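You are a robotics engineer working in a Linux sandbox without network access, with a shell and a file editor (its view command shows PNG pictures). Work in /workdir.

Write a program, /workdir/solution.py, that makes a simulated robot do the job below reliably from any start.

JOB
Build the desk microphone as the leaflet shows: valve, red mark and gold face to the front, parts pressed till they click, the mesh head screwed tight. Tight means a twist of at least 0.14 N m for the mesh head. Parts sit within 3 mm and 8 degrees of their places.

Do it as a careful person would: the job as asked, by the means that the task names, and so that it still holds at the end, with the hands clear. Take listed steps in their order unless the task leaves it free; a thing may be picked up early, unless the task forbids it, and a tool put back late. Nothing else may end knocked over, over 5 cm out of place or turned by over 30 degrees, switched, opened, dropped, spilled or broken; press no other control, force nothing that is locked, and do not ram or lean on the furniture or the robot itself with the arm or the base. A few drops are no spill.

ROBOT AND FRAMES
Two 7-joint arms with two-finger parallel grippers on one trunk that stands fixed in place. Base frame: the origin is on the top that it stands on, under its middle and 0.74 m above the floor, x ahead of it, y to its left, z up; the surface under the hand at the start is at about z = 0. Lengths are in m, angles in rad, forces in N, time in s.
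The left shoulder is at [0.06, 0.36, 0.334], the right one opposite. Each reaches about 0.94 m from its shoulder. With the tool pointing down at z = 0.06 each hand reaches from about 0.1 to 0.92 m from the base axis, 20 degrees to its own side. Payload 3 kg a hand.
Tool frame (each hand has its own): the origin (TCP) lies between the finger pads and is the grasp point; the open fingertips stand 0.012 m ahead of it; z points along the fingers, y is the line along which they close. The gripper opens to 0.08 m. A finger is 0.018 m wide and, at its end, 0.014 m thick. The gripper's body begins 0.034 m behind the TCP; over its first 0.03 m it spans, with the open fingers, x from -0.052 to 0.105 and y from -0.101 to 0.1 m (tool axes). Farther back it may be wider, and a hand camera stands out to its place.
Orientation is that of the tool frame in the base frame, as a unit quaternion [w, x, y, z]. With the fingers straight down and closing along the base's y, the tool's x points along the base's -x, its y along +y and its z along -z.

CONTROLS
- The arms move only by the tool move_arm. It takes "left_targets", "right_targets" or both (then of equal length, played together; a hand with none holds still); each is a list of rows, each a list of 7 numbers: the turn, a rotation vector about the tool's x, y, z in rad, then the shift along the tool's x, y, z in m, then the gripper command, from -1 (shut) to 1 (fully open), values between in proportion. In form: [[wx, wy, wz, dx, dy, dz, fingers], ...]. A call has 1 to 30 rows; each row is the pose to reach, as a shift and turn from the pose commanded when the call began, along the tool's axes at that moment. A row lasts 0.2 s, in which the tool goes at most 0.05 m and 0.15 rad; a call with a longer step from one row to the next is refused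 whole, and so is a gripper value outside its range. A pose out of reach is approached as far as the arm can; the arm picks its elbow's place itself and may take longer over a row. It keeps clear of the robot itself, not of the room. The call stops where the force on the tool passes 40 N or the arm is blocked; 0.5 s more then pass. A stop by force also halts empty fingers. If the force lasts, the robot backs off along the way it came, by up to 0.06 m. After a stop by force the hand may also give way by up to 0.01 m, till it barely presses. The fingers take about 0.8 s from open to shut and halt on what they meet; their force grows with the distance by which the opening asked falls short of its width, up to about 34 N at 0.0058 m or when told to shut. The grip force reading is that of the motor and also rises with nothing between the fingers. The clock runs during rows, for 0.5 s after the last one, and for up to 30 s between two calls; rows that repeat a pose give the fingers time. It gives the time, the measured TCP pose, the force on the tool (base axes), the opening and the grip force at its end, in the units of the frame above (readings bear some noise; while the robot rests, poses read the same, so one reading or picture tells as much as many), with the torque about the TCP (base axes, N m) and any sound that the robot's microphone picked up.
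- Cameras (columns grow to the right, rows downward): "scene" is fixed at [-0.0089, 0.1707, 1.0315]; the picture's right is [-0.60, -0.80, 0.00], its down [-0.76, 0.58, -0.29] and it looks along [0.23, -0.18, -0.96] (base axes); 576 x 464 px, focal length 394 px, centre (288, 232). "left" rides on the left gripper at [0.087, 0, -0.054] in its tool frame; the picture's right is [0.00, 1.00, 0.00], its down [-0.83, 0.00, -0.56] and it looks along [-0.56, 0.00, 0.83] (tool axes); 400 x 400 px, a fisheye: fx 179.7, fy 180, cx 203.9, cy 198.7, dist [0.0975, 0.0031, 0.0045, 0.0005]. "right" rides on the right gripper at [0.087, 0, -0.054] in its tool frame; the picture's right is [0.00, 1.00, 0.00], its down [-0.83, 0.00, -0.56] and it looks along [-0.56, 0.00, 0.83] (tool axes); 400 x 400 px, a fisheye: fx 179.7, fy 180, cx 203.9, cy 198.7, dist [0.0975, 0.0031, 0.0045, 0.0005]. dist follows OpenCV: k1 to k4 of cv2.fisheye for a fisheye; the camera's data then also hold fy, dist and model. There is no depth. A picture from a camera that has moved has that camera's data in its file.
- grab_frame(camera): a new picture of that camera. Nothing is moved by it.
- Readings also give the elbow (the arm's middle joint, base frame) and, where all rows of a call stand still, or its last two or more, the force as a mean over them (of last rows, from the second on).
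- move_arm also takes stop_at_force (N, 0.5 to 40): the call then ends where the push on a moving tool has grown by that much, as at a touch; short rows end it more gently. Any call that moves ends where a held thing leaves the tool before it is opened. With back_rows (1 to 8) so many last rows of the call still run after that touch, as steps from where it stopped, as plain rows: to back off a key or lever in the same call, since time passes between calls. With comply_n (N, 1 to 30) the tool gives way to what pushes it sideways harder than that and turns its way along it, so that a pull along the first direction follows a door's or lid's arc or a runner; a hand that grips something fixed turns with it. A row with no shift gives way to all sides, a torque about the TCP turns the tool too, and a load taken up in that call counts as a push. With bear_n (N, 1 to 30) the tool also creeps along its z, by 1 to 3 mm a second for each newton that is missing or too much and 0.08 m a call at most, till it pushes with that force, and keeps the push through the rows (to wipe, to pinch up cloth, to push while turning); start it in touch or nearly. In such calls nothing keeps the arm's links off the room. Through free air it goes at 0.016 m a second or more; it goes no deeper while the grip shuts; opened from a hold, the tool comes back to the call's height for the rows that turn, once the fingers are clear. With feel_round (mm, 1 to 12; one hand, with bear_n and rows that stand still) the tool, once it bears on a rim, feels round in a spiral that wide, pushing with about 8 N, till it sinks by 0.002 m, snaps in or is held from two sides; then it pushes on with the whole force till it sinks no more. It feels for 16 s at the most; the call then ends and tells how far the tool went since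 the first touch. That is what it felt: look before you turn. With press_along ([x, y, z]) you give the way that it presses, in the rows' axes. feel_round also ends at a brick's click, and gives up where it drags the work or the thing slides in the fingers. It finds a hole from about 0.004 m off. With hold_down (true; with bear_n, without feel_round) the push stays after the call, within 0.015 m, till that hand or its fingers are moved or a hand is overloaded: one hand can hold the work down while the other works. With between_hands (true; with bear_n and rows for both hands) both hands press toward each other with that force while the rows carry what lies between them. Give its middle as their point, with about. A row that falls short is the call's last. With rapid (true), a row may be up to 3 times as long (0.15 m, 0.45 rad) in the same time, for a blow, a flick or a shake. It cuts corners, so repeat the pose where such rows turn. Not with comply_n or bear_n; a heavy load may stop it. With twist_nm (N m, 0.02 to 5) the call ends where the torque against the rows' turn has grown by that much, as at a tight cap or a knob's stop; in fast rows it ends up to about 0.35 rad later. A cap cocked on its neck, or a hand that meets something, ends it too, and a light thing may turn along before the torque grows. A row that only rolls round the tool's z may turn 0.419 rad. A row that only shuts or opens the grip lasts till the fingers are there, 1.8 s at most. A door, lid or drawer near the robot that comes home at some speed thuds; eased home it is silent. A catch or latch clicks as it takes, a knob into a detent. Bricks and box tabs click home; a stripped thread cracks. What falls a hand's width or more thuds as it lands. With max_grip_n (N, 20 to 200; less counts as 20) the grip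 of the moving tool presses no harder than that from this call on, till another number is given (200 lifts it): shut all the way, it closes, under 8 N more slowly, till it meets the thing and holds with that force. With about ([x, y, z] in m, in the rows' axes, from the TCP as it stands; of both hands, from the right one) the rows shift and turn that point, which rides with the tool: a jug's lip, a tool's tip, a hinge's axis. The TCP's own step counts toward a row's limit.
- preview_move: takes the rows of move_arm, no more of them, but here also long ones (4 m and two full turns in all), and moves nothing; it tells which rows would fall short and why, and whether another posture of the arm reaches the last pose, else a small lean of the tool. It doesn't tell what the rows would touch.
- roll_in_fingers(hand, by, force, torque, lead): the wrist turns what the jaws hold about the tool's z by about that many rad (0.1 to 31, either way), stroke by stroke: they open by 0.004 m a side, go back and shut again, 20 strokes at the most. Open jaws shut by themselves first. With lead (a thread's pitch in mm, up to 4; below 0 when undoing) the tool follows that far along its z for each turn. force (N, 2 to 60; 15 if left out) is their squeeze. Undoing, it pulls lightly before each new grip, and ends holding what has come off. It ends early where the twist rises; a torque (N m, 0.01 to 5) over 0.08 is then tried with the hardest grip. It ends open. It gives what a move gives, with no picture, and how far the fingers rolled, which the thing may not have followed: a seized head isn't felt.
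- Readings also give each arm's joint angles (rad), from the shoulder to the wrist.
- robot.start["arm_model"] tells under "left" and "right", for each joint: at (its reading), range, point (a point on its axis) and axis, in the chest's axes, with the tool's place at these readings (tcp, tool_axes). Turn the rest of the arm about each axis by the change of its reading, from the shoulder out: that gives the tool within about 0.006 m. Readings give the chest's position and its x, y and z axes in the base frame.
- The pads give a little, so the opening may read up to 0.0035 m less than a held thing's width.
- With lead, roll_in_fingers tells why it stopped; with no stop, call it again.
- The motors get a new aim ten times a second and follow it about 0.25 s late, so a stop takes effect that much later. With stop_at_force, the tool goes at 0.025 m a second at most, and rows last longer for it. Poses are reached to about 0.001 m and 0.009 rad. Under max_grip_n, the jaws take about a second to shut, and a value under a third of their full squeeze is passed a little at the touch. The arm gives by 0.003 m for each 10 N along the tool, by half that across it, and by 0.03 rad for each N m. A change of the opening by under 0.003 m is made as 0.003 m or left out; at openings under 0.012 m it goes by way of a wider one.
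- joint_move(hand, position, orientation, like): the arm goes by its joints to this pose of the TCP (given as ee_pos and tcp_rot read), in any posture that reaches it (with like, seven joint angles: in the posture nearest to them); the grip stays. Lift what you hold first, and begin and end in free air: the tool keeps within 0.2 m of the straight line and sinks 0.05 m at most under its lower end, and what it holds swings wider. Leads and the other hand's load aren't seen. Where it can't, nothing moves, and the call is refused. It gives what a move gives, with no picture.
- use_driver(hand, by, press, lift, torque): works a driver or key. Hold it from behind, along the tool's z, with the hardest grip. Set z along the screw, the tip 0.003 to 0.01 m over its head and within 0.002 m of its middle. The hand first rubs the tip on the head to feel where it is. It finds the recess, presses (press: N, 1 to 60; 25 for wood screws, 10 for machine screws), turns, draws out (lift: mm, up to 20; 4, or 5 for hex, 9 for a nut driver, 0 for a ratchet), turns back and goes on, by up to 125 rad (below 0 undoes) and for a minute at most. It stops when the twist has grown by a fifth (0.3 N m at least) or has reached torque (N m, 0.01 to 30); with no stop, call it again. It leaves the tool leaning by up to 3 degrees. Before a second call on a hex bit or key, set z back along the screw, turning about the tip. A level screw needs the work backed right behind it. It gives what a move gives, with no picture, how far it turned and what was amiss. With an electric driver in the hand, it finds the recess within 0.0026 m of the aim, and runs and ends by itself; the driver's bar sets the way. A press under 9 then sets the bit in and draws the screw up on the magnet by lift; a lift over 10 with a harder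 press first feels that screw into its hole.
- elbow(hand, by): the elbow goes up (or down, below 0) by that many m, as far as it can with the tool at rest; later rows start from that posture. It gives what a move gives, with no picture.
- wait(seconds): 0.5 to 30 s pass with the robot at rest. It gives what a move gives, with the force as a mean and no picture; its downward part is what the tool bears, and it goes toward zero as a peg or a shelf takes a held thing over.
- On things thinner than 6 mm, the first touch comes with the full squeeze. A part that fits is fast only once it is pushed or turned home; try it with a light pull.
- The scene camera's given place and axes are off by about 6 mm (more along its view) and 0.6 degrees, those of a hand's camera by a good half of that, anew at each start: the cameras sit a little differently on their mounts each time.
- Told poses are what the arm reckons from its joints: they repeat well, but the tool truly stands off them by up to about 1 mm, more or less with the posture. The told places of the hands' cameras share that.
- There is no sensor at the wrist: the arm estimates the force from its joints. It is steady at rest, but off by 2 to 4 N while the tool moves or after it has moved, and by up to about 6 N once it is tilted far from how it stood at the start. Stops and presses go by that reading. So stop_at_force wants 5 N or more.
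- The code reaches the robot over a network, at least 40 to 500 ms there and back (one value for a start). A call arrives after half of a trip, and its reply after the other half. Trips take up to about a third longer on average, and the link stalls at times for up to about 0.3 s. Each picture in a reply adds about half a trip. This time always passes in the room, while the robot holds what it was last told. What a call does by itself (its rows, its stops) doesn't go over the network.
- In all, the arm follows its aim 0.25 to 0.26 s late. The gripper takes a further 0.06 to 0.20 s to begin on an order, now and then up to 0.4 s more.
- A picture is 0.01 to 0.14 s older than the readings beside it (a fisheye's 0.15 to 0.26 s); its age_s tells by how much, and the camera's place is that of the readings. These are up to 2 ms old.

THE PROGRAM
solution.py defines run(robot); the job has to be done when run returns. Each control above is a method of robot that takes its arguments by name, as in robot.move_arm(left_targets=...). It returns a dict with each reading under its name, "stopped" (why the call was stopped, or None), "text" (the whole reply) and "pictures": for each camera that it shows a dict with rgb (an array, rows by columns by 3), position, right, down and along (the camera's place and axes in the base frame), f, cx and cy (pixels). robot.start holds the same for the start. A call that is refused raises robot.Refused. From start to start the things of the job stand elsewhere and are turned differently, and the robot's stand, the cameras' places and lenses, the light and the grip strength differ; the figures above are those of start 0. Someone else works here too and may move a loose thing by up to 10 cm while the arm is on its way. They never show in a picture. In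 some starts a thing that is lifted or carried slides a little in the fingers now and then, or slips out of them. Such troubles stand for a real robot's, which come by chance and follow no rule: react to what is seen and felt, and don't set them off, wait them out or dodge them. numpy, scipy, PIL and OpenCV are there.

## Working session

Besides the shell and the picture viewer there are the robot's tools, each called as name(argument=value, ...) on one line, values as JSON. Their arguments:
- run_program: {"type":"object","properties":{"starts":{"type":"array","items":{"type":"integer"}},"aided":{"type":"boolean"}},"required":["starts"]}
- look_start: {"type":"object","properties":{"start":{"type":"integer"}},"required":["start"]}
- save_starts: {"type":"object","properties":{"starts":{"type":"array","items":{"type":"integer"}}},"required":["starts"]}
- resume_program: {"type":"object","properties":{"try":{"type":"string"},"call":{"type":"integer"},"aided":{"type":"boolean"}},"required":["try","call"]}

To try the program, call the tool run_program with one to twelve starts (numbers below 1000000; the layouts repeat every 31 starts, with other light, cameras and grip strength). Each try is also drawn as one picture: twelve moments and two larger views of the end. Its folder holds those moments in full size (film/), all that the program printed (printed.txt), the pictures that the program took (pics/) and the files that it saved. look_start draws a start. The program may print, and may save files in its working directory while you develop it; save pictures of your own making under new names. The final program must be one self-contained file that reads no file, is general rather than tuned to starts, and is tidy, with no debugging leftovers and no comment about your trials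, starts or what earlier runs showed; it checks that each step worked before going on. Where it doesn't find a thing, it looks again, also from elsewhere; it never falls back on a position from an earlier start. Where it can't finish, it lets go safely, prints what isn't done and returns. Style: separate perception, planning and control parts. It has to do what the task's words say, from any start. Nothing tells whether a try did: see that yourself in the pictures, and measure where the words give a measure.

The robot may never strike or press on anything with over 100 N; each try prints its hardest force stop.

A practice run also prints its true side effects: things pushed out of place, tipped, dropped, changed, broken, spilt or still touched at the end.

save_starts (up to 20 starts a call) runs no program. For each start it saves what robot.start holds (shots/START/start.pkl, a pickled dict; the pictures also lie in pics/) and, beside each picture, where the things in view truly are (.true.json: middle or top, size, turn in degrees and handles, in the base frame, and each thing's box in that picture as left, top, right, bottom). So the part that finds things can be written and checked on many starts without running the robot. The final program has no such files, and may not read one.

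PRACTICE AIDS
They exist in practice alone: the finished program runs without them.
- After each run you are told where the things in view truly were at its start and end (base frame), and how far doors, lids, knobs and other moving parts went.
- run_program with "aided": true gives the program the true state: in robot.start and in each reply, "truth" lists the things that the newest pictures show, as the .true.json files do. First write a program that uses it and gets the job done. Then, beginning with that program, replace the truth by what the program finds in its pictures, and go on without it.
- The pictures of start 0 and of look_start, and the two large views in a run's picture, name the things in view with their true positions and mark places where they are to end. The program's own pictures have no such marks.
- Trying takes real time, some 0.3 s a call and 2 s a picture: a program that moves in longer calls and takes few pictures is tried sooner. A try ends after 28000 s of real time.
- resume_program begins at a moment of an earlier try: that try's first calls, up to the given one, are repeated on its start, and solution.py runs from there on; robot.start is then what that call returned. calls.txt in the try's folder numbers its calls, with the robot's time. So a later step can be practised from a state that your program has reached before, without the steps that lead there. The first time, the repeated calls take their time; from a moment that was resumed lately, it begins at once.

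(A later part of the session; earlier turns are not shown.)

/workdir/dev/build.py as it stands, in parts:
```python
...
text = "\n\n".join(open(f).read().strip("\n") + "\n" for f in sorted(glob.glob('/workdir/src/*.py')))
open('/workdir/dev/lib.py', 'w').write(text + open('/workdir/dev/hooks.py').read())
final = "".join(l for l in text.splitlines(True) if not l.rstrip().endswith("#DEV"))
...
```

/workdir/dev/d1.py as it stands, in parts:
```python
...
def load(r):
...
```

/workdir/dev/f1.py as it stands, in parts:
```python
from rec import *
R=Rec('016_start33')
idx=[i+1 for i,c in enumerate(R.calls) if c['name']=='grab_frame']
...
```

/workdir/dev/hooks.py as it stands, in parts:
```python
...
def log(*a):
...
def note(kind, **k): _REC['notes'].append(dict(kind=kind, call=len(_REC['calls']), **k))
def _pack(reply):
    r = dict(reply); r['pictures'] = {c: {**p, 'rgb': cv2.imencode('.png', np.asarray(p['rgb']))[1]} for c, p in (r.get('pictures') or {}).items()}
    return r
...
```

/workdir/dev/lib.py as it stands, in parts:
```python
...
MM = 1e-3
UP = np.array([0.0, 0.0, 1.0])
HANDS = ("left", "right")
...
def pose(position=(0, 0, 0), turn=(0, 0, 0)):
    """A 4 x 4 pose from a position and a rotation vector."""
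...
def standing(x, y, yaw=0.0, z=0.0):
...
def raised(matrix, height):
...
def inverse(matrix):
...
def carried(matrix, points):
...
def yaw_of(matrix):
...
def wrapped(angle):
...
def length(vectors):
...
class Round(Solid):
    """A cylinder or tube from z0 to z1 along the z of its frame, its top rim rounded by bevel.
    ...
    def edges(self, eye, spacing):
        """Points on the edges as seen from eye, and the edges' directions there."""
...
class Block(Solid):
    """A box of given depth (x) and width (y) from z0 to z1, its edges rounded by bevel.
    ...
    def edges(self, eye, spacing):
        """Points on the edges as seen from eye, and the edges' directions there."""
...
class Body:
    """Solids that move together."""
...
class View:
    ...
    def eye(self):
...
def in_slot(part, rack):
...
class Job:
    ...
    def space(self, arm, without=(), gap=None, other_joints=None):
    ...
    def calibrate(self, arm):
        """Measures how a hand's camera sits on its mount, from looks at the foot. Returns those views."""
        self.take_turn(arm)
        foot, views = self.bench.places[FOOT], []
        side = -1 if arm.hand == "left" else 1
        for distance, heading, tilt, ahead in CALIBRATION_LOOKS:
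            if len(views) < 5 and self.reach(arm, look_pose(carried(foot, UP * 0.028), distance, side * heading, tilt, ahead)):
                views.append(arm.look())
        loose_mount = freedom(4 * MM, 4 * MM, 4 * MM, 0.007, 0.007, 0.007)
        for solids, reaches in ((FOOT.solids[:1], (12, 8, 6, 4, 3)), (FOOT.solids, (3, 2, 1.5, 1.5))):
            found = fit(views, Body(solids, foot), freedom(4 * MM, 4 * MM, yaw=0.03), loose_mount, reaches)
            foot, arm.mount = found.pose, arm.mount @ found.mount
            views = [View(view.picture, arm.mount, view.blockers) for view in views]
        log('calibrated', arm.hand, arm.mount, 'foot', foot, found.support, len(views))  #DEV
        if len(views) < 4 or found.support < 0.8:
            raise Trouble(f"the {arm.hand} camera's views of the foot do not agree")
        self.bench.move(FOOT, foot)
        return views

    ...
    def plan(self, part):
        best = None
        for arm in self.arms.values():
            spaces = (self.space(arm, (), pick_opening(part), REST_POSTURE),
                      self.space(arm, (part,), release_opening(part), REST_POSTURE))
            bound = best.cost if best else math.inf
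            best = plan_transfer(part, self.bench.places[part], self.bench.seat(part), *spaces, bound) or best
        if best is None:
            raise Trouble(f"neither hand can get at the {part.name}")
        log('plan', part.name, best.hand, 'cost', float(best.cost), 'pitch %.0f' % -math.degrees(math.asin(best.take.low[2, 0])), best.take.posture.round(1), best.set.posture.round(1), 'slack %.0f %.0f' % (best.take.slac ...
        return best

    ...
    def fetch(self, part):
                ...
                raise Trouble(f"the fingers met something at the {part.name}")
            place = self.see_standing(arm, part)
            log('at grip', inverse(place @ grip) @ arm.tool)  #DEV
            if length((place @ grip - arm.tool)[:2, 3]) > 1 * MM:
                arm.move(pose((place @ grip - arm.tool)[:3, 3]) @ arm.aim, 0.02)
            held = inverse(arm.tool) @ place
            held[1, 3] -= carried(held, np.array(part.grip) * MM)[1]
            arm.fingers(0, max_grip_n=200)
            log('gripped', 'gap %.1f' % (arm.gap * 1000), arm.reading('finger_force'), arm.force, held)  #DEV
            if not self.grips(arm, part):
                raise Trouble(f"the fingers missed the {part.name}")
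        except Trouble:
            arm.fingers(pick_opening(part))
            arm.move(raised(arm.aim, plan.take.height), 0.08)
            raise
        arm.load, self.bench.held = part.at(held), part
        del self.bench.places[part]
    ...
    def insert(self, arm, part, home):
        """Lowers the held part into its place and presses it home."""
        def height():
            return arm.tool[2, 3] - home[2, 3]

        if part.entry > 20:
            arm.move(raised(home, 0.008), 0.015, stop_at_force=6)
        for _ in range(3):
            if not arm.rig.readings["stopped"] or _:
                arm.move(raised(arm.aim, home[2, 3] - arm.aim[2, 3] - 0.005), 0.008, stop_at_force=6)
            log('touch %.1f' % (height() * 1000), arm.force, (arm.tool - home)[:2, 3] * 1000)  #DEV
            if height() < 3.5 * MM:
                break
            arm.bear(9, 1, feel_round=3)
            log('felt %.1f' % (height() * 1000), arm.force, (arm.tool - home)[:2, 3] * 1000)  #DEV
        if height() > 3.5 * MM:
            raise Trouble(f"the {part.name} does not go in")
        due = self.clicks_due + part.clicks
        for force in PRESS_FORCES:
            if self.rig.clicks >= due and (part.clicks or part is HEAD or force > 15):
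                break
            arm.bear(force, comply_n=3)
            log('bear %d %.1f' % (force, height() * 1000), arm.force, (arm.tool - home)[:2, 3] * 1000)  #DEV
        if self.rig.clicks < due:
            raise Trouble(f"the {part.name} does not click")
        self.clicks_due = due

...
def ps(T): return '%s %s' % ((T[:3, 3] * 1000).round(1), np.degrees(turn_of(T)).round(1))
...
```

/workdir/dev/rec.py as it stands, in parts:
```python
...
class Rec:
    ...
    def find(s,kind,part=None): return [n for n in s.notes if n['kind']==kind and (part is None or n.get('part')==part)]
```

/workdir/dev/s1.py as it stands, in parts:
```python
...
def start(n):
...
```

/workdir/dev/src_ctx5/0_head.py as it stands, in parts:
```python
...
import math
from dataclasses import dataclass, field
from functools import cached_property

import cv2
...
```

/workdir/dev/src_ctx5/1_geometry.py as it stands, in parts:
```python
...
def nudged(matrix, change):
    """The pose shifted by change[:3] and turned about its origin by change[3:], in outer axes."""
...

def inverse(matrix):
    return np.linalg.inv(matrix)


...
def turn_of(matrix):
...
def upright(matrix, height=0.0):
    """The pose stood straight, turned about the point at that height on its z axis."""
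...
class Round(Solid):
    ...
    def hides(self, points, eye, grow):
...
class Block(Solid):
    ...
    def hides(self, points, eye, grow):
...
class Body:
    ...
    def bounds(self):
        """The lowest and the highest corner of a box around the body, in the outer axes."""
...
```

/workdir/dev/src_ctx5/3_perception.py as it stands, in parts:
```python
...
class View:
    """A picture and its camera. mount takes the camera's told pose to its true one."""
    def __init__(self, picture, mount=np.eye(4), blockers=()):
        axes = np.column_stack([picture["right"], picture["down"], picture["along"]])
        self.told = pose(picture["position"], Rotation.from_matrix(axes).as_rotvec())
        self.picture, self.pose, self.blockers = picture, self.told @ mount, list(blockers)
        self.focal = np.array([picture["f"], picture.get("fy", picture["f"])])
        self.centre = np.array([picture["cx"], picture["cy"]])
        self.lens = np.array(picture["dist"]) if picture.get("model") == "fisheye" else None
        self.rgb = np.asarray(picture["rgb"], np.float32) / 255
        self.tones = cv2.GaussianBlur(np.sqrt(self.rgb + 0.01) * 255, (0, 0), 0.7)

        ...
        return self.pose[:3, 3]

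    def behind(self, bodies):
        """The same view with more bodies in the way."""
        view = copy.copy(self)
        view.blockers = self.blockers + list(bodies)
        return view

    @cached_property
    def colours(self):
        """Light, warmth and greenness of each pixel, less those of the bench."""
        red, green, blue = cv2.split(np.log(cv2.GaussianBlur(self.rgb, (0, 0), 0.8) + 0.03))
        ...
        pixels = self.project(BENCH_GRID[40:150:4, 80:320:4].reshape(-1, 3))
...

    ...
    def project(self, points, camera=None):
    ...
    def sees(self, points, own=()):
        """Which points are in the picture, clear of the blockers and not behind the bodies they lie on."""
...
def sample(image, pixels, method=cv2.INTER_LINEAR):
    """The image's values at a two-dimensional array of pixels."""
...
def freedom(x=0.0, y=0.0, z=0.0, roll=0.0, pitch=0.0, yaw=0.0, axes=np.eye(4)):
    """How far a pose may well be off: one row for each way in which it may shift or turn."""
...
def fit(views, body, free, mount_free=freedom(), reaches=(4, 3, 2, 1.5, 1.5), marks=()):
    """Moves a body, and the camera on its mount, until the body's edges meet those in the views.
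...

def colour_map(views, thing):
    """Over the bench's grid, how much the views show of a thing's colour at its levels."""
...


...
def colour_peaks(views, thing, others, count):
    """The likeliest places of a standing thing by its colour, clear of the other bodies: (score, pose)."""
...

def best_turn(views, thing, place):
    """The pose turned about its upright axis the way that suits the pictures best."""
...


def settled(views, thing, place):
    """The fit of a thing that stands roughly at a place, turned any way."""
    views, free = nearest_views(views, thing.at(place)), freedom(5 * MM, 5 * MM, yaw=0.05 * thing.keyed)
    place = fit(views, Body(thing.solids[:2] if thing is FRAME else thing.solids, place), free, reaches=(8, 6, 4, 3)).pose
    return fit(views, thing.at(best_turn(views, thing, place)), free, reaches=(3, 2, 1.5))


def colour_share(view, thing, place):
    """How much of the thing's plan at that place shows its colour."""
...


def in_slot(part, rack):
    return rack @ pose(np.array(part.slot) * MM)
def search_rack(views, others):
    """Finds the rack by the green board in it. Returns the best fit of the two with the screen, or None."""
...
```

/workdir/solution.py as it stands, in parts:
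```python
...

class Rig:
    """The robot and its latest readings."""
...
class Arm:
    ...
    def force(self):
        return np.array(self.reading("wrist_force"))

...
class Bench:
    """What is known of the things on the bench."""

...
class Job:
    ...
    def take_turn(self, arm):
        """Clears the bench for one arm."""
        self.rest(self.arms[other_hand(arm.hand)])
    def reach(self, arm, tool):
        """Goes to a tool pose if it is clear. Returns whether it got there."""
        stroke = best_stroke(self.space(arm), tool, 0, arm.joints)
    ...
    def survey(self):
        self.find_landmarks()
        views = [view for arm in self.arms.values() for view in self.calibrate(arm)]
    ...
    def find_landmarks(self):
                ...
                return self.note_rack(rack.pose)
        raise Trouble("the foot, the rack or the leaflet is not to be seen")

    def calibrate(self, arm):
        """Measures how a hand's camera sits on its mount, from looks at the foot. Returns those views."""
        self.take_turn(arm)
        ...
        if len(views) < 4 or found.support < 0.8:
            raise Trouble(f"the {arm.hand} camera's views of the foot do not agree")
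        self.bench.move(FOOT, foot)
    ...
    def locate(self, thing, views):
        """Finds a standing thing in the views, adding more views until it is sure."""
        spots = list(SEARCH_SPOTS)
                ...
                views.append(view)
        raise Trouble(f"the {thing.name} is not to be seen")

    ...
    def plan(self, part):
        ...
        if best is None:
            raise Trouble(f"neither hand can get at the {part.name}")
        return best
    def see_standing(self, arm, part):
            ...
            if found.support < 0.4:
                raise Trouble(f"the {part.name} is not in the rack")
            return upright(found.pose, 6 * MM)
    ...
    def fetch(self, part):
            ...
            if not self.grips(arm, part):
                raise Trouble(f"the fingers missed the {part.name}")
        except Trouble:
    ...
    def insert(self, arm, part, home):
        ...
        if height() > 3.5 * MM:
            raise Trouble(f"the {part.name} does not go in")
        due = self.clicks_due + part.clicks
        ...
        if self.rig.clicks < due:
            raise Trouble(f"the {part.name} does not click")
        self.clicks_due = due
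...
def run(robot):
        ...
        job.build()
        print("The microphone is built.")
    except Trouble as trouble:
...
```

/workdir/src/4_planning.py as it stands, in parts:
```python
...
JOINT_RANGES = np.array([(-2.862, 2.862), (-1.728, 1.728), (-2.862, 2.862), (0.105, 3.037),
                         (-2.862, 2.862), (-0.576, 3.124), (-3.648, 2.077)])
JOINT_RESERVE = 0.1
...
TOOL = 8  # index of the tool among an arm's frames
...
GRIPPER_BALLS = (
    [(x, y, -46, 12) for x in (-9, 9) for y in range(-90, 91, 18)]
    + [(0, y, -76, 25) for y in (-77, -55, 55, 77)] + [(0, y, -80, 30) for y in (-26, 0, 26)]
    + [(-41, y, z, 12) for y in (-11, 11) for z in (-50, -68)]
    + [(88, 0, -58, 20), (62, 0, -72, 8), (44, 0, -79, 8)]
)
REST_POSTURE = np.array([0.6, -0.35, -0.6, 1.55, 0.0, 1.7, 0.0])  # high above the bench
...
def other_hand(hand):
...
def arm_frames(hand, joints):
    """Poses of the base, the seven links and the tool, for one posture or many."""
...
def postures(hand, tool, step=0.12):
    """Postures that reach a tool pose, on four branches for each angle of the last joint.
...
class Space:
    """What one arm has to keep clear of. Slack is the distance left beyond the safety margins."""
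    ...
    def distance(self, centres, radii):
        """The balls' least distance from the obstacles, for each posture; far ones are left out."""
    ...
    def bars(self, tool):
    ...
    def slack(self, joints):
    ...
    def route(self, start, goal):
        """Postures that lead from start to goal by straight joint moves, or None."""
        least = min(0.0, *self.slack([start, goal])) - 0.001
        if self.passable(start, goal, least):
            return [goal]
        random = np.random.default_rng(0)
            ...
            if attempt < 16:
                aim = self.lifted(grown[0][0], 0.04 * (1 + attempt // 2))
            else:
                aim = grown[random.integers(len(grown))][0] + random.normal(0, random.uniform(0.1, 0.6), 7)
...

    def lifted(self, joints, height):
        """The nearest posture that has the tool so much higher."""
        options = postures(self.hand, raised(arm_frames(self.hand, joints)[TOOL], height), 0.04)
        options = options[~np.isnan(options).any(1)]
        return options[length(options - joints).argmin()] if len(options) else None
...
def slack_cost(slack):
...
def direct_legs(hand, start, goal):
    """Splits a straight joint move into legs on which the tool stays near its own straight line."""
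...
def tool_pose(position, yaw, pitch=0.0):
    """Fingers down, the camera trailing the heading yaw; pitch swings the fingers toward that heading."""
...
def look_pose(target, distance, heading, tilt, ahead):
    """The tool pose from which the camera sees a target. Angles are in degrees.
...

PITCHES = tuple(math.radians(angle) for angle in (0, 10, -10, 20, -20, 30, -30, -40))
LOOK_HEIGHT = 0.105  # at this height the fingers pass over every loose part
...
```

```bash
cd /workdir && cat > src/2_kit.py <<'E'
# ======================================================================================
# The kit
# ======================================================================================

FACING = pose(turn=(0, math.pi / 2, 0))  # for solids whose axis runs from front to back
ANY_SIDE = tuple(range(0, 360, 15))
BY_FACES = (90, 270)


@dataclass(frozen=True, eq=False)
class Thing:
    name: str
    solids: list                 # the first one gives its plan
    colour: tuple = ()           # light, warmth and greenness against the bench, each with its spread
    levels: tuple = (0,)         # heights at which that colour fills its plan (mm)
    keyed: bool = False          # whether its turn about z matters
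    yaws: tuple = (0,)           # the turns in which its plan is looked for (degrees)

    def at(self, place):
        return Body(self.solids, place)


@dataclass(frozen=True)
class Hold:
    point: tuple                 # where the fingers hold a part (mm)
    width: float                 # its width there (mm)
    headings: tuple = ANY_SIDE   # from where the hand may come (degrees)


@dataclass(frozen=True, eq=False)
class Part(Thing):
    hold: Hold = None
    spare_holds: tuple = ()      # holds that only serve to fetch it out of a tight corner
    seat: tuple = (0, 0, 0)      # its place when home, in the foot's frame (mm)
    entry: float = 0             # how far above the seat it meets what takes it (mm)
    base: Thing = None           # the part that takes it, if that is not the foot
    clicks: bool = True          # whether a latch takes it when it is home
    slot: tuple = ()             # its place in the rack's frame (mm), if it stands there


BENCH_COLOUR = ((0.03, 0.2), (-0.01, 0.06), (0, 0.012))

FOOT = Thing(
    "foot",
    [Block(0, 0, 0, 28, 124.5, 151.7, bevel=4, show="to"), Round(38, 54, 27, 28.2, 16, show="t"),
     Round(38, 54, 28, 35, 6, show="sb"), Round(12, 0, 28, 38, 10.4, show="ts"), Block(12, 0, 38, 50, 10, 10),
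     Block(-47, 0, 28, 44, 16, 16, show="t"), Round(-40, 54, 28, 44, 2.5), Round(-40, -54, 28, 44, 2.5)],
    colour=((-0.38, 0.3), (-0.57, 0.08), (-0.01, 0.015)), levels=(28,), keyed=True, yaws=tuple(range(-90, 90, 6)))
LEAFLET = Thing(
    "leaflet",
    [Block(-82, 0, -1, 0, 29, 420), Block(70, 0, 0, 265, 50, 420),
     Block(1, 0, 0, 300, 2, 420, show="tbso", frame=pose((-96.5 * MM, 0, 0), (0, math.radians(28), 0)))],
    colour=((0.25, 0.25), (-0.32, 0.06), (-0.02, 0.015)), keyed=True, yaws=tuple(range(-45, 46, 3)))
RACK = Thing("rack", [Block(0, 0, 0, 20, 48, 260, bevel=1, show="to")], keyed=True)

RING = Part(
    "damper ring",
    [Round(0, 0, 0, 9.7, 25.1, hole=11.6, show="tbsh")],
    colour=((-0.1, 0.35), (0.74, 0.25), (0.02, 0.04)), levels=(9,),
    hold=Hold((0, 0, 14), 50), seat=(12, 0, 28), entry=22, clicks=False)
CAN = Part(
    "transformer can",
    [Round(0, 0, 0, 31, 15), Round(0, 0, 31, 32, 14.1, show="t"), Round(0, 0, 12, 24, 15.15, show="tbs")],
    colour=((-0.1, 0.55), (-0.36, 0.12), (-0.025, 0.03)), levels=(31,),
    hold=Hold((0, 0, 24), 30), seat=(38, 54, 28.5), entry=8)
FRAME = Part(
    "frame",
    [Round(0, 0, 0, 18.5, 26.9, show="tbso"), Round(0, 0, 18, 22.7, 24.3, show="to"),
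     Round(-12, 0, 22, 29.4, 9.9, hole=4.8, show="th"),
     Block(6, 19.5, 24, 82, 8, 5.5, show="so"), Block(6, -19.5, 24, 82, 8, 5.5, show="so")],
    colour=((-0.1, 0.45), (-0.25, 0.1), (0.005, 0.02)), levels=(22,), keyed=True,
    hold=Hold((6, 0, 68), 45, (0, 180)), spare_holds=tuple(Hold((6, y, 68), 8, BY_FACES) for y in (19.5, -19.5)),
    seat=(12, 0, 38), entry=12)
BOARD = Part(
    "green board",
    [Block(0, 0, 0, 56.3, 1.6, 39.7, show="tso"), Block(3.5, 0, 15, 35, 5.5, 27)],
    colour=((-0.85, 0.35), (-0.2, 0.3), (0.5, 0.17)), levels=(40,), keyed=True,
    hold=Hold((0, 0, 50), 1.6, BY_FACES), seat=(18, 0, 61), entry=60, base=FRAME, clicks=False, slot=(0, 95, 8))
VALVE = Part(
    "glass valve",
    [Round(0, 0, 14, 44, 9.5, bevel=8, show="tso"), Round(0, 0, 7.7, 14.4, 9.5, show="tbs"), Round(0, 0, 0, 8, 4.5)],
    colour=((-0.25, 0.35), (-0.23, 0.12), (-0.02, 0.015)), levels=(30,),
    hold=Hold((0, 0, 36), 19), seat=(0, 0, 61), entry=7, base=FRAME, slot=(0, 30, 15))
SLEEVE = Part(
    "body sleeve",
    [Round(0, 0, 0, 69.9, 27.15, hole=25.05, show="tbsh")],
    colour=((-0.2, 0.3), (-0.08, 0.07), (0.025, 0.015)), levels=(5, 65),
    hold=Hold((0, 0, 58), 54), seat=(12, 0, 56), entry=64, base=FRAME, clicks=False)
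PLATE = Part(
    "head plate",
    [Round(0, 0, 6.4, 16.5, 26.7, show="tbso"), Round(0, 0, 0, 6, 24.5), Round(0, 0, 15, 21.2, 23.5, show="t"),
     Block(0, 0, 20, 21.3, 4, 9, show="t"), Block(-17.5, 0, 20, 21.3, 9, 6.5, show="t")],
    colour=((-0.85, 0.35), (-0.41, 0.09), (-0.05, 0.025)), levels=(17,), keyed=True,
    hold=Hold((0, 0, 19), 54), seat=(12, 0, 120), entry=6, base=SLEEVE)
CAPSULE = Part(
    "gold capsule",
    [Round(-33.6, 0, -6.1, 5.9, 15.9, show="tbs", frame=FACING),
     Round(-33.6, 0, -6.15, -6.1, 12.1, show="b", frame=FACING),
     Block(0, 0, 8, 18, 9.4, 15.4, show="so"), Block(0, 0, 0, 8, 3.6, 8.6)],
    colour=((-0.2, 0.45), (0.4, 0.3), (0.14, 0.08)), levels=(34,), keyed=True,
    hold=Hold((0, 0, 38), 12, BY_FACES), seat=(12, 0, 133), entry=8, base=PLATE, slot=(0, -25, 12))
HEAD = Part(
    "mesh head",
    [Round(0, 0, 9, 62.5, 26.2, bevel=11, show="tso"), Round(0, 0, 0, 8.6, 27.1, show="tbs")],
    colour=((-0.3, 0.45), (-0.3, 0.15), (-0.035, 0.015)), levels=(15, 52),
    hold=Hold((0, 0, 45), 54), seat=(12, 0, 139.7), entry=44, base=PLATE, clicks=False)
KNOBS = [Part(
    f"{label} knob",
    [Round(0, 0, 0, 16.6, 11.1, bevel=1.3, show="tbso"), Round(0, 0, 16, 17, 7.8, show="t")],
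    colour=((0.15, 0.35), (0, 0.25), (0.07, 0.06)), levels=(16,),
    hold=Hold((0, 0, 16), 22), seat=(-40, y, 30), entry=14) for label, y in (("left", 54), ("right", -54))]
SCREEN = Part(
    "pop screen",
    [Round(-137.8, 0, -2.8, 2.8, 34.7, show="tbso", frame=FACING), Block(0, 0, 76.5, 103, 10.5, 12.5, show="sbo"),
     Block(0, 0, 15, 17.5, 12, 12.5, show="t"), Block(0, 0, 0, 76, 3.6, 3.8, show="so")],
    colour=((-1.25, 0.35), (-0.33, 0.12), (-0.04, 0.025)), levels=(138,), keyed=True,
    hold=Hold((0, 0, 160), 5.5, BY_FACES), seat=(-47, 0, 29), entry=15, slot=(0, -100, 5))

STEPS = [RING, CAN, FRAME, BOARD, VALVE, SLEEVE, PLATE, CAPSULE, HEAD, *KNOBS, SCREEN]
RED_MARK = np.array([-17.5, 0, 21]) * MM  # on the plate's top
RIM_MARK = np.array([-26.7, 0, 11.5]) * MM  # on its rim

# The walls and the other jobs on the bench, in the frame of the rack, which is screwed down.
ROOM = [Block(85, -455, 0, 1500, 1500, 200), Block(515, 305, 0, 1500, 200, 2000), Round(-60, 748, 0, 70, 68),
        Block(-15, 955, 0, 200, 400, 200), Block(285, 925, 0, 270, 300, 300)]

MAST = Body([Round(0, 0, 0, 85, 45), Round(-15, 0, 0, 1100, 22, frame=pose(turn=(0, -0.1, 0)))])
MAST_BRACKET = Body([Block(-15, 0, 87, 105, 170, 54)])
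ARM_BASES = Body([solid for y in (360, -360) for solid in (Round(60, y, 0, 333, 70), Block(15, y, 0, 60, 190, 180))])
ARM_GUARDS = Body([Round(60, y, 0, 152, 106) for y in (360, -360)])  # the robot keeps its hands out of these
ROBOT_BODY = [MAST, MAST_BRACKET, ARM_BASES]
CAMERA = pose((0.087, 0, -0.054)) @ pose(turn=(0, -math.radians(34), 0)) @ pose(turn=(0, 0, math.pi / 2))


def gripper_solids(gap):
    side = gap / 2 / MM
    return [Block(0, 0, -100, -34, 44, 204)] + [
        Block(0, sign * (side + out), z0, z1, depth, width) for sign in (1, -1)
        for out, z0, z1, depth, width in ((7, -8, 12, 18, 14), (15, -34, -6, 21, 24))]


def finger_pads(gap):
    """The dark pads as the hand's camera shows them; their rounded inner faces give no edges."""
    side = gap / 2 / MM
    return [solid for sign in (1, -1) for solid in (
        Block(0, sign * (side + 4.31), -4.53, 9.18, 18.8, 8.62, show="tbso"), Block(0, sign * side, -7, 13, 22, 1))]
E
python - <<'E'
p='/workdir/src/4_planning.py'; s=open(p).read()
i=s.index('PITCHES = tuple(')
s=s[:i]+'''PITCHES = np.radians([0, 10, -10, 20, -20, 30, -30, -40, 40, -50, -55])
LOOK_HEIGHT = 0.105     # at this height the fingers pass over every loose part
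HOVER = 0.025           # how far a carried part stays above what takes it
PARKING_SPOTS = [np.array([x, y]) for x in np.arange(0.18, 0.41, 0.02) for y in np.arange(-0.22, 0.25, 0.02)]


@dataclass
class Stroke:
    """A straight way down: from a posture at some height to the tool pose low."""
    low: np.ndarray
    height: float
    posture: np.ndarray = None
    cost: float = math.inf
    slack: float = -math.inf


def pick_opening(hold):
    return min(0.08, (hold.width + 16) * MM)


def release_opening(hold):
    return min(0.08, (hold.width + 10) * MM)


def grip_pose(hold, heading, pitch):
    """The tool in the part's frame. A leaning finger is drawn back, so that its tip stays where it was."""
    dip = max(12 * math.cos(pitch) + 9 * abs(math.sin(pitch)) - 12, 0)
    back = pose(np.array([-6 * math.sin(pitch), 0, dip]) * MM)
    return pose(np.array(hold.point) * MM, (0, 0, math.radians(heading))) @ back @ tool_pose((0, 0, 0), 0, pitch)


def best_stroke(space, low, height, near=None, least=-0.003):
    tools = np.array([raised(low, height * share) for share in (1, 0.66, 0.33, 0)])
    tool_slack = space.tool_slack(tools).min()
    if tool_slack < least or space.bars(low):
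        return Stroke(low, height)
    cost, arm_slack, posture = space.stroke(tools[[0, 3]] if height < 0.1 else tools, near)
    if arm_slack < least:
        return Stroke(low, height)
    return Stroke(low, height, posture, cost + float(slack_cost(tool_slack)), min(tool_slack, arm_slack))


def cheapest(options):
    return min(options, key=lambda option: option.cost)


@dataclass
class Transfer:
    """How a hand takes a part and where it sets it down."""
    hand: str = None
    hold: Hold = None
    take: Stroke = None
    target: np.ndarray = None
    cost: float = math.inf


def plan_transfer(part, hold, source, target, spaces):
    """The best way to take a part at source and set it at target. spaces has a pair of spaces for each hand."""
    best = Transfer()
    for pitch, (source_space, target_space) in itertools.product(PITCHES, spaces):
        if (lean_cost := 3 * pitch ** 2) >= best.cost:
            continue
        grips = [grip_pose(hold, heading, pitch) for heading in hold.headings]
        rise = max(0.05, LOOK_HEIGHT - (source @ grips[0])[2, 3])
        takes = [best_stroke(source_space, source @ grip, rise) for grip in grips]
        if cheapest(takes).cost + lean_cost >= best.cost:
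            continue
        sets = [best_stroke(target_space, target @ grip, part.entry * MM + HOVER) for grip in grips]
        for take, set_down in zip(takes, sets) if part.keyed else itertools.product(takes, sets):
            if take.cost + set_down.cost < best.cost:
                cost = take.cost + set_down.cost + lean_cost + 0.08 * np.abs(take.posture - set_down.posture).sum()
                best = cheapest([best, Transfer(source_space.hand, hold, take, target, cost)])
    return best


def plan_setting(part, held, target, space, near):
    """The best way down to target for a part that sits in the tool's frame at held."""
    yaws = [0] if part.keyed else np.radians(ANY_SIDE)
    return cheapest(best_stroke(space, target @ standing(0, 0, yaw) @ inverse(held), part.entry * MM + HOVER,
                                near, least=-0.005) for yaw in yaws)


def parking_spots(obstacles, count):
    """The places on the bench that have the most room around them."""
    points = np.column_stack([PARKING_SPOTS, np.full(len(PARKING_SPOTS), 0.01)])
    room = np.min([body.distance(points) for body in [*obstacles, MAST, ARM_GUARDS]], 0)
    spots = []
    for index in np.argsort(-room):
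        if room[index] > 0.05 and all(length(points[index, :2] - spot) > 0.05 for spot in spots):
            spots.append(points[index, :2])
    return spots[:count]


@dataclass
class Sweep:
    """A posture with the tool upright, and how far the last joint may turn it back and forth from there."""
    hand: str = None
    stroke: Stroke = None
    back: float = 0.0
    forth: float = 0.0
    cost: float = math.inf


def spun(hand, joints, angle):
    """The posture with the tool turned about its z by the last joint alone."""
    return joints + np.eye(7)[6] * (angle if hand == "right" else -angle)


def plan_sweep(space, point, front, needed):
    """The best posture for turning something at a point, with the camera near the heading front."""
    angles, best = np.arange(-16, 17) * 0.1, Sweep()
    for turn in np.radians(np.arange(-180, 180, 20)):
        stroke = best_stroke(space, tool_pose(point, front + turn), 0.045)
        if stroke.posture is None:
            continue
        joints = np.array([spun(space.hand, space.nearest(stroke.low, stroke.posture), angle) for angle in angles])
        within = (joints[:, 6] > JOINT_RANGES[6, 0] + JOINT_RESERVE) & (joints[:, 6] < JOINT_RANGES[6, 1] - JOINT_RESERVE)
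        free = within & (space.slack(joints) > -0.001)
        back, forth = (0.1 * (np.argmin([*side, False]) - 1) for side in (free[16::-1], free[16:]))
        if min(back, forth) >= needed:
            cost = stroke.cost + 0.5 * abs(turn) - 0.3 * (back + forth)
            best = cheapest([best, Sweep(space.hand, stroke, back, forth, cost)])
    return best
'''
s=s.replace('''    def lifted(self, joints, height):
        """The nearest posture that has the tool so much higher."""
        options = postures(self.hand, raised(arm_frames(self.hand, joints)[TOOL], height), 0.04)
        options''','''    def nearest(self, tool, joints):
        """The posture nearest to joints that reaches a tool pose, or None."""
        options = postures(self.hand, tool, 0.04)
        options''')
s=s.replace('''                aim = self.lifted(grown[0][0], 0.04 * (1 + attempt // 2))
''','''                root = grown[0][0]
                aim = self.nearest(raised(arm_frames(self.hand, root)[TOOL], 0.04 * (1 + attempt // 2)), root)
''')
open(p,'w').write(s)
E
python dev/build.py; cat > dev/p1.py <<'E'
"planner on the true layouts"
from s1 import *
import lib
def bench(n):
    S,P=start(n); s=P['valve'][1,3]+0.275; rack=standing(0.315,-0.305+s)
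    places={PART[k]:v for k,v in P.items() if k in PART}; places[LEAFLET]=P['leaflet']; places[RACK]=rack
    for p in STEPS:
        if p.slot: places[p]=in_slot(p,rack)
    return places,[Body([x],rack) for x in ROOM]
if __name__=='__main__':
  for n in map(int,sys.argv[1:]) if sys.argv[1:] else range(31):
    places,room=bench(n); out=[]; t=time.time()
    def obs(*w): return room+[t_.at(p) for t_,p in places.items() if t_ not in w]
    def spaces(part,hold): return [(Space(h,obs(),REST_POSTURE,pick_opening(hold)),Space(h,obs(part),REST_POSTURE,release_opening(hold))) for h in HANDS]
    def desc(b): return '%s%.0f c%.0f s%.0f'%(b.hand[0],-math.degrees(math.asin(b.take.low[2,0])),b.cost,b.take.slack*1000) if b.hand else 'NONE'
    for part in STEPS:
        seat=places[FOOT]@pose(np.array(part.seat)*MM); nm=part.name.split()[-1][:4]
        best=plan_transfer(part,part.hold,places[part],seat,spaces(part,part.hold))
        if best.cost>6: out.append(nm+':'+desc(best))
        if best.hand is None:
            for spot in parking_spots(obs(part),3):
                T=standing(*spot,yaw_of(seat))
                b=cheapest(plan_transfer(part,h,places[part],T,spaces(part,h)) for h in (part.hold,*part.spare_holds))
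                old=places[part]; places[part]=T; c=plan_transfer(part,part.hold,T,seat,spaces(part,part.hold)); places[part]=old
                out.append('park %s %s then %s;'%((spot*1000).round(),desc(b),desc(c)))
        places[part]=seat
        if part is HEAD:
            sw=cheapest(plan_sweep(Space(h,obs(),REST_POSTURE,0.062),seat[:3,3]+UP*0.0345,yaw_of(seat),0.5) for h in HANDS)
            out.append('sweep '+('%s %.0f -%.1f +%.1f s%.0f'%(sw.hand[0],math.degrees(wrapped(yaw_of(sw.stroke.low)+math.pi-yaw_of(seat))),sw.back,sw.forth,sw.stroke.slack*1000) if sw.hand else 'NONE'))
    print(n,' '.join(out),'%.0fs'%(time.time()-t),flush=True)
E
cd dev; export OMP_NUM_THREADS=1; (python p1.py $(seq 0 15) > a.txt &  python p1.py $(seq 16 30) > b.txt; wait); cat a.txt b.txt
```

```text
1578 lines
0 sweep r 0 -1.6 +0.8 s1 24s
1 sweep l 0 -1.3 +1.6 s1 25s
2 sweep l 0 -1.5 +1.6 s1 23s
3 sweep r 0 -1.6 +1.4 s1 30s
4 fram:l-55 c20 s-2 sweep l 0 -1.5 +1.6 s1 27s
5 sweep l 0 -1.6 +1.6 s1 25s
6 sweep r 0 -1.6 +0.9 s1 26s
7 sweep r 0 -1.6 +0.9 s1 27s
8 sweep r 0 -1.6 +0.9 s1 28s
9 sweep l 0 -1.1 +1.6 s1 29s
10 sweep r 0 -1.6 +0.8 s1 27s
11 sweep l 0 -1.3 +1.6 s1 24s
12 sweep r 0 -1.6 +0.9 s1 31s
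13 plat:l-55 c9 s0 sweep r -0 -1.6 +1.1 s1 26s
14 sweep l 0 -1.1 +1.6 s1 30s
15 sweep l 0 -0.9 +1.6 s1 27s
16 sweep r 0 -1.6 +1.3 s1 19s
17 plat:NONE park [340. 180.] NONE then r-10 c3 s5; park [280. 180.] NONE then r-10 c3 s5; park [360. 120.] NONE then l-10 c3 s5; sweep l 0 -0.5 +1.6 s1 36s
18 sweep r -0 -1.6 +1.4 s1 23s
19 sweep r 0 -1.6 +1.0 s1 30s
20 sweep r 0 -1.6 +1.3 s1 22s
21 sweep l 0 -1.2 +1.6 s1 25s
22 fram:NONE park [180.  80.] l10 c3 s4 then r20 c2 s4; park [400. 140.] l0 c2 s4 then l-10 c2 s4; park [300. 160.] l10 c3 s4 then r20 c2 s4; sweep r 0 -1.6 +1.0 s1 24s
23 sweep l 0 -1.2 +1.6 s1 24s
24 sweep r -0 -1.6 +1.1 s1 28s
25 fram:NONE park [400. 240.] l10 c3 s4 then r0 c2 s4; park [380. 180.] l10 c3 s4 then r0 c2 s4; park [400. 120.] l10 c2 s4 then l0 c2 s4; plat:l-50 c7 s2 sweep l -60 -1.6 +1.6 s1 22s
26 sweep l 0 -1.4 +1.6 s1 27s
27 sweep l 0 -1.4 +1.6 s1 25s
28 sweep r 0 -1.6 +1.0 s1 29s
29 sweep r 0 -1.6 +0.9 s1 30s
30 sweep r 0 -1.6 +1.3 s1 27s
```

```bash
cd /workdir/dev && cat > p2.py <<'E'
from p1 import *
def why(sp,tool):
    B=sp.tool; C=carried(tool,B[:,:3]); out=[]
    for n,b in [('mast',MAST),('brk',MAST_BRACKET),('guard',ARM_GUARDS)]+list(zip(sp.names,sp.obstacles)):
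        d=b.distance(C)-B[:,3]; out.append((d.min(),n,(B[d.argmin()]*1000).round()))
    out.append(((C[:len(GRIPPER_BALLS),2]-B[:len(GRIPPER_BALLS),3]).min(),'bench',''))
    return ' '.join('%s %.0f %s'%(n[-6:],d*1000,b) for d,n,b in sorted(out,key=lambda o:o[0])[:3])
for n,part in ((17,PLATE),):
    places,room=bench(n)
    for p in STEPS[:STEPS.index(part)]: places[p]=places[FOOT]@pose(np.array(p.seat)*MM)
    print('==',n,part.name,ps(places[part]),'foot',ps(places[FOOT]),'rack',places[RACK][:2,3])
    for hold in (part.hold,Hold((0,0,27),47)):
      res=[]
      for h in HANDS:
        sp=Space(h,room+[t.at(p) for t,p in places.items()],REST_POSTURE,pick_opening(hold)); sp.names=['room']*len(room)+[t.name for t in places]
        for pitch in np.radians(np.arange(-70,61,5)):
            for hd in range(0,360,10):
                g=grip_pose(hold,hd,pitch); low=places[part]@g; rise=max(0.05,LOOK_HEIGHT-low[2,3])
                tools=np.array([raised(low,rise*s) for s in (1,.66,.33,0)]); ts=sp.tool_slack(tools).min()
                if ts<-0.012: continue
                c,a,q=sp.stroke(tools[[0,3]])
                res.append((min(ts,a),h,math.degrees(pitch),hd,ts*1000,a*1000,why(sp,low)))
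      print(hold.point)
      for r in sorted(res,key=lambda r:-r[0])[:7]: print('  %s pitch %.0f head %d tool %.0f arm %.0f %s'%r[1:])
E
python p2.py
```

```text
== 17 head plate [ 191. -361.    0.] [ 0.  0. 16.] foot [ 302. -116.    0.] [ 0.  0. 16.] rack [ 0.315 -0.355]
(0, 0, 19)
  left pitch -55 head 10 tool -1 arm 11 apsule 2 [  0. -77. -76.  25.] bench 4  guard 5 [ 2. 42.  5.  7.]
  left pitch -50 head 10 tool -4 arm 16 guard -2 [ 88.   0. -58.  20.] apsule 8 [  0. -77. -76.  25.]  plate 8 [ -2. -42.   5.   7.]
  left pitch -50 head 20 tool -4 arm 24 guard -2 [ 2. 42.  5.  7.] apsule -1 [  0. -77. -76.  25.]  plate 8 [-2. 42.  5.  7.]
  left pitch -50 head 0 tool -4 arm 3 guard -2 [ 88.   0. -58.  20.]  plate 8 [-2. 42.  5.  7.] rack 10 [-41. -11. -68.  12.]
  right pitch -50 head 0 tool -4 arm -2 guard -2 [ 88.   0. -58.  20.]  plate 8 [-2. 42.  5.  7.] rack 10 [-41. -11. -68.  12.]
  left pitch -55 head 0 tool 0 arm -4 bench 4  rack 5 [-41. -11. -68.  12.] guard 7 [ 88.   0. -58.  20.]
  left pitch 25 head 140 tool -6 arm 2 guard -4 [-41.  11. -50.  12.] rack -3 [ 88.   0. -58.  20.] apsule 3 [ 88.   0. -58.  20.]
(0, 0, 27)
  left pitch -55 head 10 tool 2 arm 16 apsule 5 [  0. -77. -76.  25.] guard 6 [ 2. 38.  5.  7.]  plate 7 [-2. 38.  5.  7.]
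  right pitch -55 head 10 tool 2 arm 3 apsule 5 [  0. -77. -76.  25.] guard 6 [ 2. 38.  5.  7.]  plate 7 [-2. 38.  5.  7.]
  left pitch -55 head 0 tool 4 arm 2 guard 7 [ 88.   0. -58.  20.]  plate 7 [-2. 38.  5.  7.] rack 10 [-41. -11. -68.  12.]
  left pitch -50 head 20 tool -3 arm 23 guard -1 [ 2. 38.  5.  7.] apsule 3 [  0. -77. -76.  25.]  plate 8 [-2. 38.  5.  7.]
  left pitch 30 head 200 tool -4 arm 14 guard -2 [ -2. -38.   5.   7.] rack 0 [ 88.   0. -58.  20.]  plate 7 [  2. -38.   5.   7.]
  left pitch -50 head 10 tool -4 arm 21 guard -2 [ 88.   0. -58.  20.]  plate 8 [ -2. -38.   5.   7.] apsule 12 [  0. -77. -76.  25.]
  right pitch -50 head 10 tool -4 arm 3 guard -2 [ 88.   0. -58.  20.]  plate 8 [ -2. -38.   5.   7.] apsule 12 [  0. -77. -76.  25.]
```

```bash
cd /workdir && python - <<'E'
p='src/2_kit.py'; s=open(p).read()
s=s.replace('''    yaws: tuple = (0,)           # the turns in which its plan is looked for (degrees)
''','''    yaws: tuple = (0,)           # the turns in which its plan is looked for (degrees)
    turn_step: int = 360         # its plan looks the same after every such turn (degrees)
''')
s=s.replace('''    headings: tuple = ANY_SIDE   # from where the hand may come (degrees)
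''','''    headings: tuple = ANY_SIDE   # from where the hand may come (degrees)

    @property
    def flat(self):
        """Whether the fingers meet flat faces, and so turn the part into line."""
        return len(self.headings) == 2
''')
s=s.replace('''    slot: tuple = ()             # its place in the rack's frame (mm), if it stands there
''','''    slot: tuple = ()             # its place in the rack's frame (mm), if it stands there
    lean: float = 0              # how far it leans back in that slot (rad)
''')
s=s.replace('''levels=(28,), keyed=True, yaws=tuple(range(-90, 90, 6)))''','''levels=(28,), keyed=True,
    yaws=tuple(range(-90, 90, 6)), turn_step=180)''')
s=s.replace("levels=(22,), keyed=True,\n","levels=(22,), keyed=True, turn_step=10,\n")
s=s.replace("entry=60, base=FRAME, clicks=False, slot=(0, 95, 8))","entry=60, base=FRAME, clicks=False,\n    slot=(0, 95, 8), lean=0.06)")
s=s.replace('''    hold=Hold((0, 0, 19), 54), seat=(12, 0, 120)''','''    hold=Hold((0, 0, 19), 54), spare_holds=(Hold((0, 0, 23), 54, tuple(range(0, 360, 5))),),
    seat=(12, 0, 120)''')
s=s.replace('''RED_MARK = np.array([-17.5, 0, 21]) * MM  # on the plate's top
RIM_MARK = np.array([-26.7, 0, 11.5]) * MM  # on its rim
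''','''RED_MARKS = np.array([(-17.5, 0, 21.4), (-26.9, 0, 11.5)]) * MM  # on the plate's top and on its rim
''')
open(p,'w').write(s)

p='src/3_perception.py'; s=open(p).read()
i=s.index('def best_turn'); j=s.index('def settled')
s=s[:i]+'''def marked_turn(views, place):
    """The plate's pose turned to where its red marks show, and how clearly they do."""
    yaws = np.radians(np.arange(0, 360, 2))
    marks = np.vstack([carried(place @ standing(0, 0, yaw), RED_MARKS) for yaw in yaws])
    total, seen = np.zeros(len(marks)), np.zeros(len(marks))
    for view in views:
        visible = view.sees(marks, [PLATE.at(place)])
        redness = sample(view.colours, view.project(marks)[None])[0] @ (0, 1, -2)
        total, seen = total + visible * np.maximum(redness, 0), seen + visible
    redness = (total / np.maximum(seen, 1)).reshape(len(yaws), -1).sum(1)
    peak = yaws[np.convolve(np.tile(redness, 3), np.ones(9), "same")[len(yaws):-len(yaws)].argmax()]
    offsets = wrapped(yaws - peak)
    weights = np.maximum(redness - 0.4 * redness.max(), 0) * (np.abs(offsets) < 0.4)
    return place @ standing(0, 0, peak + weights @ offsets / (weights.sum() + 1e-9)), float(redness.max())


def best_turn(views, thing, place):
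    """The pose turned about its upright axis the way that suits the pictures best."""
    if thing is PLATE:
        return marked_turn(views, place)[0]
    fits = [fit(views, thing.at(place @ standing(0, 0, yaw)), freedom(2 * MM, 2 * MM, yaw=0.1), reaches=(3, 2))
            for yaw in np.radians(np.arange(0, 360, thing.turn_step))]
    return max(fits, key=lambda found: found.support).pose


'''+s[j:]
i=s.index('def colour_share'); j=s.index('def in_slot')
s=s[:i]+'''def fit_held(view, load, tool):
    """The fit of a held body, in the tool's frame. It may have slid down the pads or turned between them."""
    solids = [solid.moved(load.pose) for solid in load.solids]
    best = fit([view], Body(solids, tool), freedom(1 * MM, 0.3 * MM, 0.7 * MM, 0.002, 0.008, 0.002, axes=tool))
    loose = freedom(3 * MM, 0.3 * MM, 3 * MM, 0.002, 0.05, 0.002, axes=tool)
    slid = max((fit([view], Body(solids, raised(tool, -drop) @ pose(turn=(0, turn, 0))), loose)
                for drop in (0, 4 * MM, 8 * MM) for turn in (0, 0.1, -0.1)), key=lambda found: found.support)
    log('   held', inverse(tool) @ best.pose, best.support, best.count, 'slid', inverse(tool) @ slid.pose, slid.support)  #DEV
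    if slid.support > best.support + 0.12:
        best = slid
    best.pose = inverse(tool) @ best.pose @ load.pose
    return best


'''+s[j:]
s=s.replace('''    place = fit(views, Body(thing.solids[:2] if thing is FRAME else thing.solids, place), free, reaches=(8, 6, 4, 3)).pose
''','''    unturned = Body(thing.solids[:2] if thing is FRAME else thing.solids, place)
    place = fit(views, unturned, free, reaches=(8, 6, 4, 3)).pose
''')
open(p,'w').write(s)

p='src/4_planning.py'; s=open(p).read()
s=s.replace('''        """Postures that lead from start to goal by straight joint moves, or None."""
        least''','''        """Postures that lead from start to goal by straight joint moves, or None."""
        if self.slack(start)[0] < -0.006:
            return self.route_from_above(start, goal)
        least''')
s=s.replace('''    def nearest(self, tool, joints):''','''    def route_from_above(self, start, goal):
        """A route that first rises straight out of what may stand around the tool."""
        tool, rise = arm_frames(self.hand, start)[TOOL], [start]
        for height in np.arange(0.02, 0.25, 0.02):
            if (posture := self.nearest(raised(tool, height), rise[-1])) is None:
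                break
            rise.append(posture)
            if self.slack(posture)[0] >= 0:
                onward = self.route(posture, goal)
                return onward and rise[1:] + onward
        return None

    def nearest(self, tool, joints):''')
open(p,'w').write(s)
E
cat > src/5_control.py <<'E'
# ======================================================================================
# Control
# ======================================================================================

REFUSED = "the robot refused the move"
FELL_SHORT = "the pose is out of reach"


class Trouble(Exception):
    """A step went wrong in a way that calls for a fresh look and another try."""


class Rig:
    """The robot and its latest readings."""

    def __init__(self, robot):
        self.robot, self.readings = robot, robot.start
        self.latched = 0  # latches heard to take, less those heard to come loose
        self.arms = {hand: Arm(self, hand) for hand in HANDS}

    def call(self, control, **arguments):
        self.readings = getattr(self.robot, control)(**arguments)
        self.listen(self.readings)
        return self.readings

    def listen(self, reply):
        sounds = str(reply.get("heard", ""))
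        self.latched += sounds.count("snap") - sounds.count("pop")

    def picture(self, camera):
        self.call("wait", seconds=0.5)
        reply = self.robot.grab_frame(camera=camera)
        self.listen(reply)
        return reply["pictures"][camera]


class Arm:
    """One arm. aim is the tool pose last commanded, which the robot holds to within its friction."""

    def __init__(self, rig, hand):
        self.rig, self.hand = rig, hand
        self.aim, self.opening = self.tool, self.gap
        self.mount = np.eye(4)  # takes the camera's told pose to its true one
        self.load = None        # the held body, in the tool's frame
        self.barred = []        # tool poses that the robot would not go to

    def reading(self, name):
        return self.rig.readings[f"{self.hand}_{name}"]

    @property
    def tool(self):
        w, x, y, z = self.reading("tcp_rot")
        return pose(self.reading("ee_pos"), Rotation.from_quat([x, y, z, w]).as_rotvec())

    @property
    def joints(self):
        return np.array(self.reading("joint angles"))

    @property
    def gap(self):
        return self.reading("finger_gap")

    def row(self, tool):
        change = inverse(self.aim) @ tool
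        fingers = min(1.0, max(-1.0, self.opening / 0.04 - 1))
        return [*map(float, turn_of(change)), *map(float, change[:3, 3]), float(fingers)]

    def play(self, tools, **options):
        """Runs one call through tool poses on a straight line. Returns why it stopped, or None."""
        reply = self.rig.call("move_arm", **{f"{self.hand}_targets": [self.row(t) for t in tools]}, **options)
        stopped = reply["stopped"] or (FELL_SHORT if f"{self.hand} hand out of reach" in reply["text"] else None)
        if not stopped:
            self.aim = tools[-1]
        elif "on the row's line" in stopped:
            way = (tools[-1] - self.aim)[:3, 3]
            self.aim = between(self.aim, tools[-1], (self.tool - self.aim)[:3, 3] @ way / (way @ way + 1e-12))
        else:
            self.aim = self.tool
        return stopped

    def move(self, goal, speed, **options):
        """Moves the tool straight to a pose. Returns why it stopped, or None."""
        shift, turn = length((goal - self.aim)[:3, 3]), length(turn_of(goal @ inverse(self.aim)))
        count = max(1, math.ceil(shift / (0.2 * speed)), math.ceil(turn / 0.06))
        tools = [between(self.aim, goal, k / count) for k in range(1, count + 1)]
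        for first in range(0, count, 30):
            if stopped := self.play(tools[first:first + 30], **options):
                if stopped == FELL_SHORT:
                    self.barred.append(goal)
                return stopped
        return None

    def rise(self, height, speed=0.08, **options):
        return self.move(raised(self.aim, height), speed, **options)

    def settle(self, goal, speed=0.03):
        """Moves to a pose and makes up for what the tool then still stands off it."""
        stopped = self.move(goal, speed)
        error = (self.tool - goal)[:3, 3]
        if not stopped and length(error) > 0.5 * MM:
            self.aim = pose(0.8 * error) @ goal
            stopped = self.move(goal, speed)
        return stopped

    def fingers(self, opening, rows=1, **options):
        self.opening = opening
        return self.play([self.aim] * rows, **options)

    def bear(self, force, rows=5, **options):
        """Presses straight down with a force, giving way sideways."""
        self.play([self.aim] * rows, bear_n=force, press_along=(-self.aim[2, :3]).tolist(), **options)
        self.aim = self.tool

    def swing(self, joints, tool=None):
        """Moves by the joints to a posture, or to a tool pose near it. Returns why it stopped, or None."""
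        tool = arm_frames(self.hand, joints)[TOOL] if tool is None else tool
        x, y, z, w = Rotation.from_matrix(tool[:3, :3]).as_quat().tolist()
        try:
            reply = self.rig.call("joint_move", hand=self.hand, position=tool[:3, 3].tolist(),
                                  orientation=[w, x, y, z], like=np.asarray(joints).tolist())
        except self.rig.robot.Refused:
            note('refused', hand=self.hand, start=self.joints, goal=joints, other=self.rig.arms[other_hand(self.hand)].joints)  #DEV
            return REFUSED
        self.aim = self.tool if reply["stopped"] else tool
        return reply["stopped"]

    def follow(self, path):
        """Moves through postures. Returns why it stopped, or None."""
        for goal in path:
            for leg in direct_legs(self.hand, self.joints, goal):
                stopped = self.swing(leg)
                if stopped == REFUSED:
                    steps = np.linspace(self.joints, leg, 5)[1:]
                    stopped = next(filter(None, map(self.swing, steps)), None)
                if stopped:
                    return stopped
        return None

    def look(self):
        """A fresh view from this hand's camera."""
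        picture = self.rig.picture(self.hand)
        return View(picture, self.mount, [Body(gripper_solids(self.gap), self.tool), *ROBOT_BODY])
E
python - <<'E'
p='/workdir/src/1_geometry.py'; s=open(p).read()
s=s.replace('''def inverse(matrix):''','''def between(start, goal, share):
    """The pose at a share of the straight way from start to goal."""
    return nudged(start, share * np.concatenate([(goal - start)[:3, 3], turn_of(goal @ inverse(start))]))


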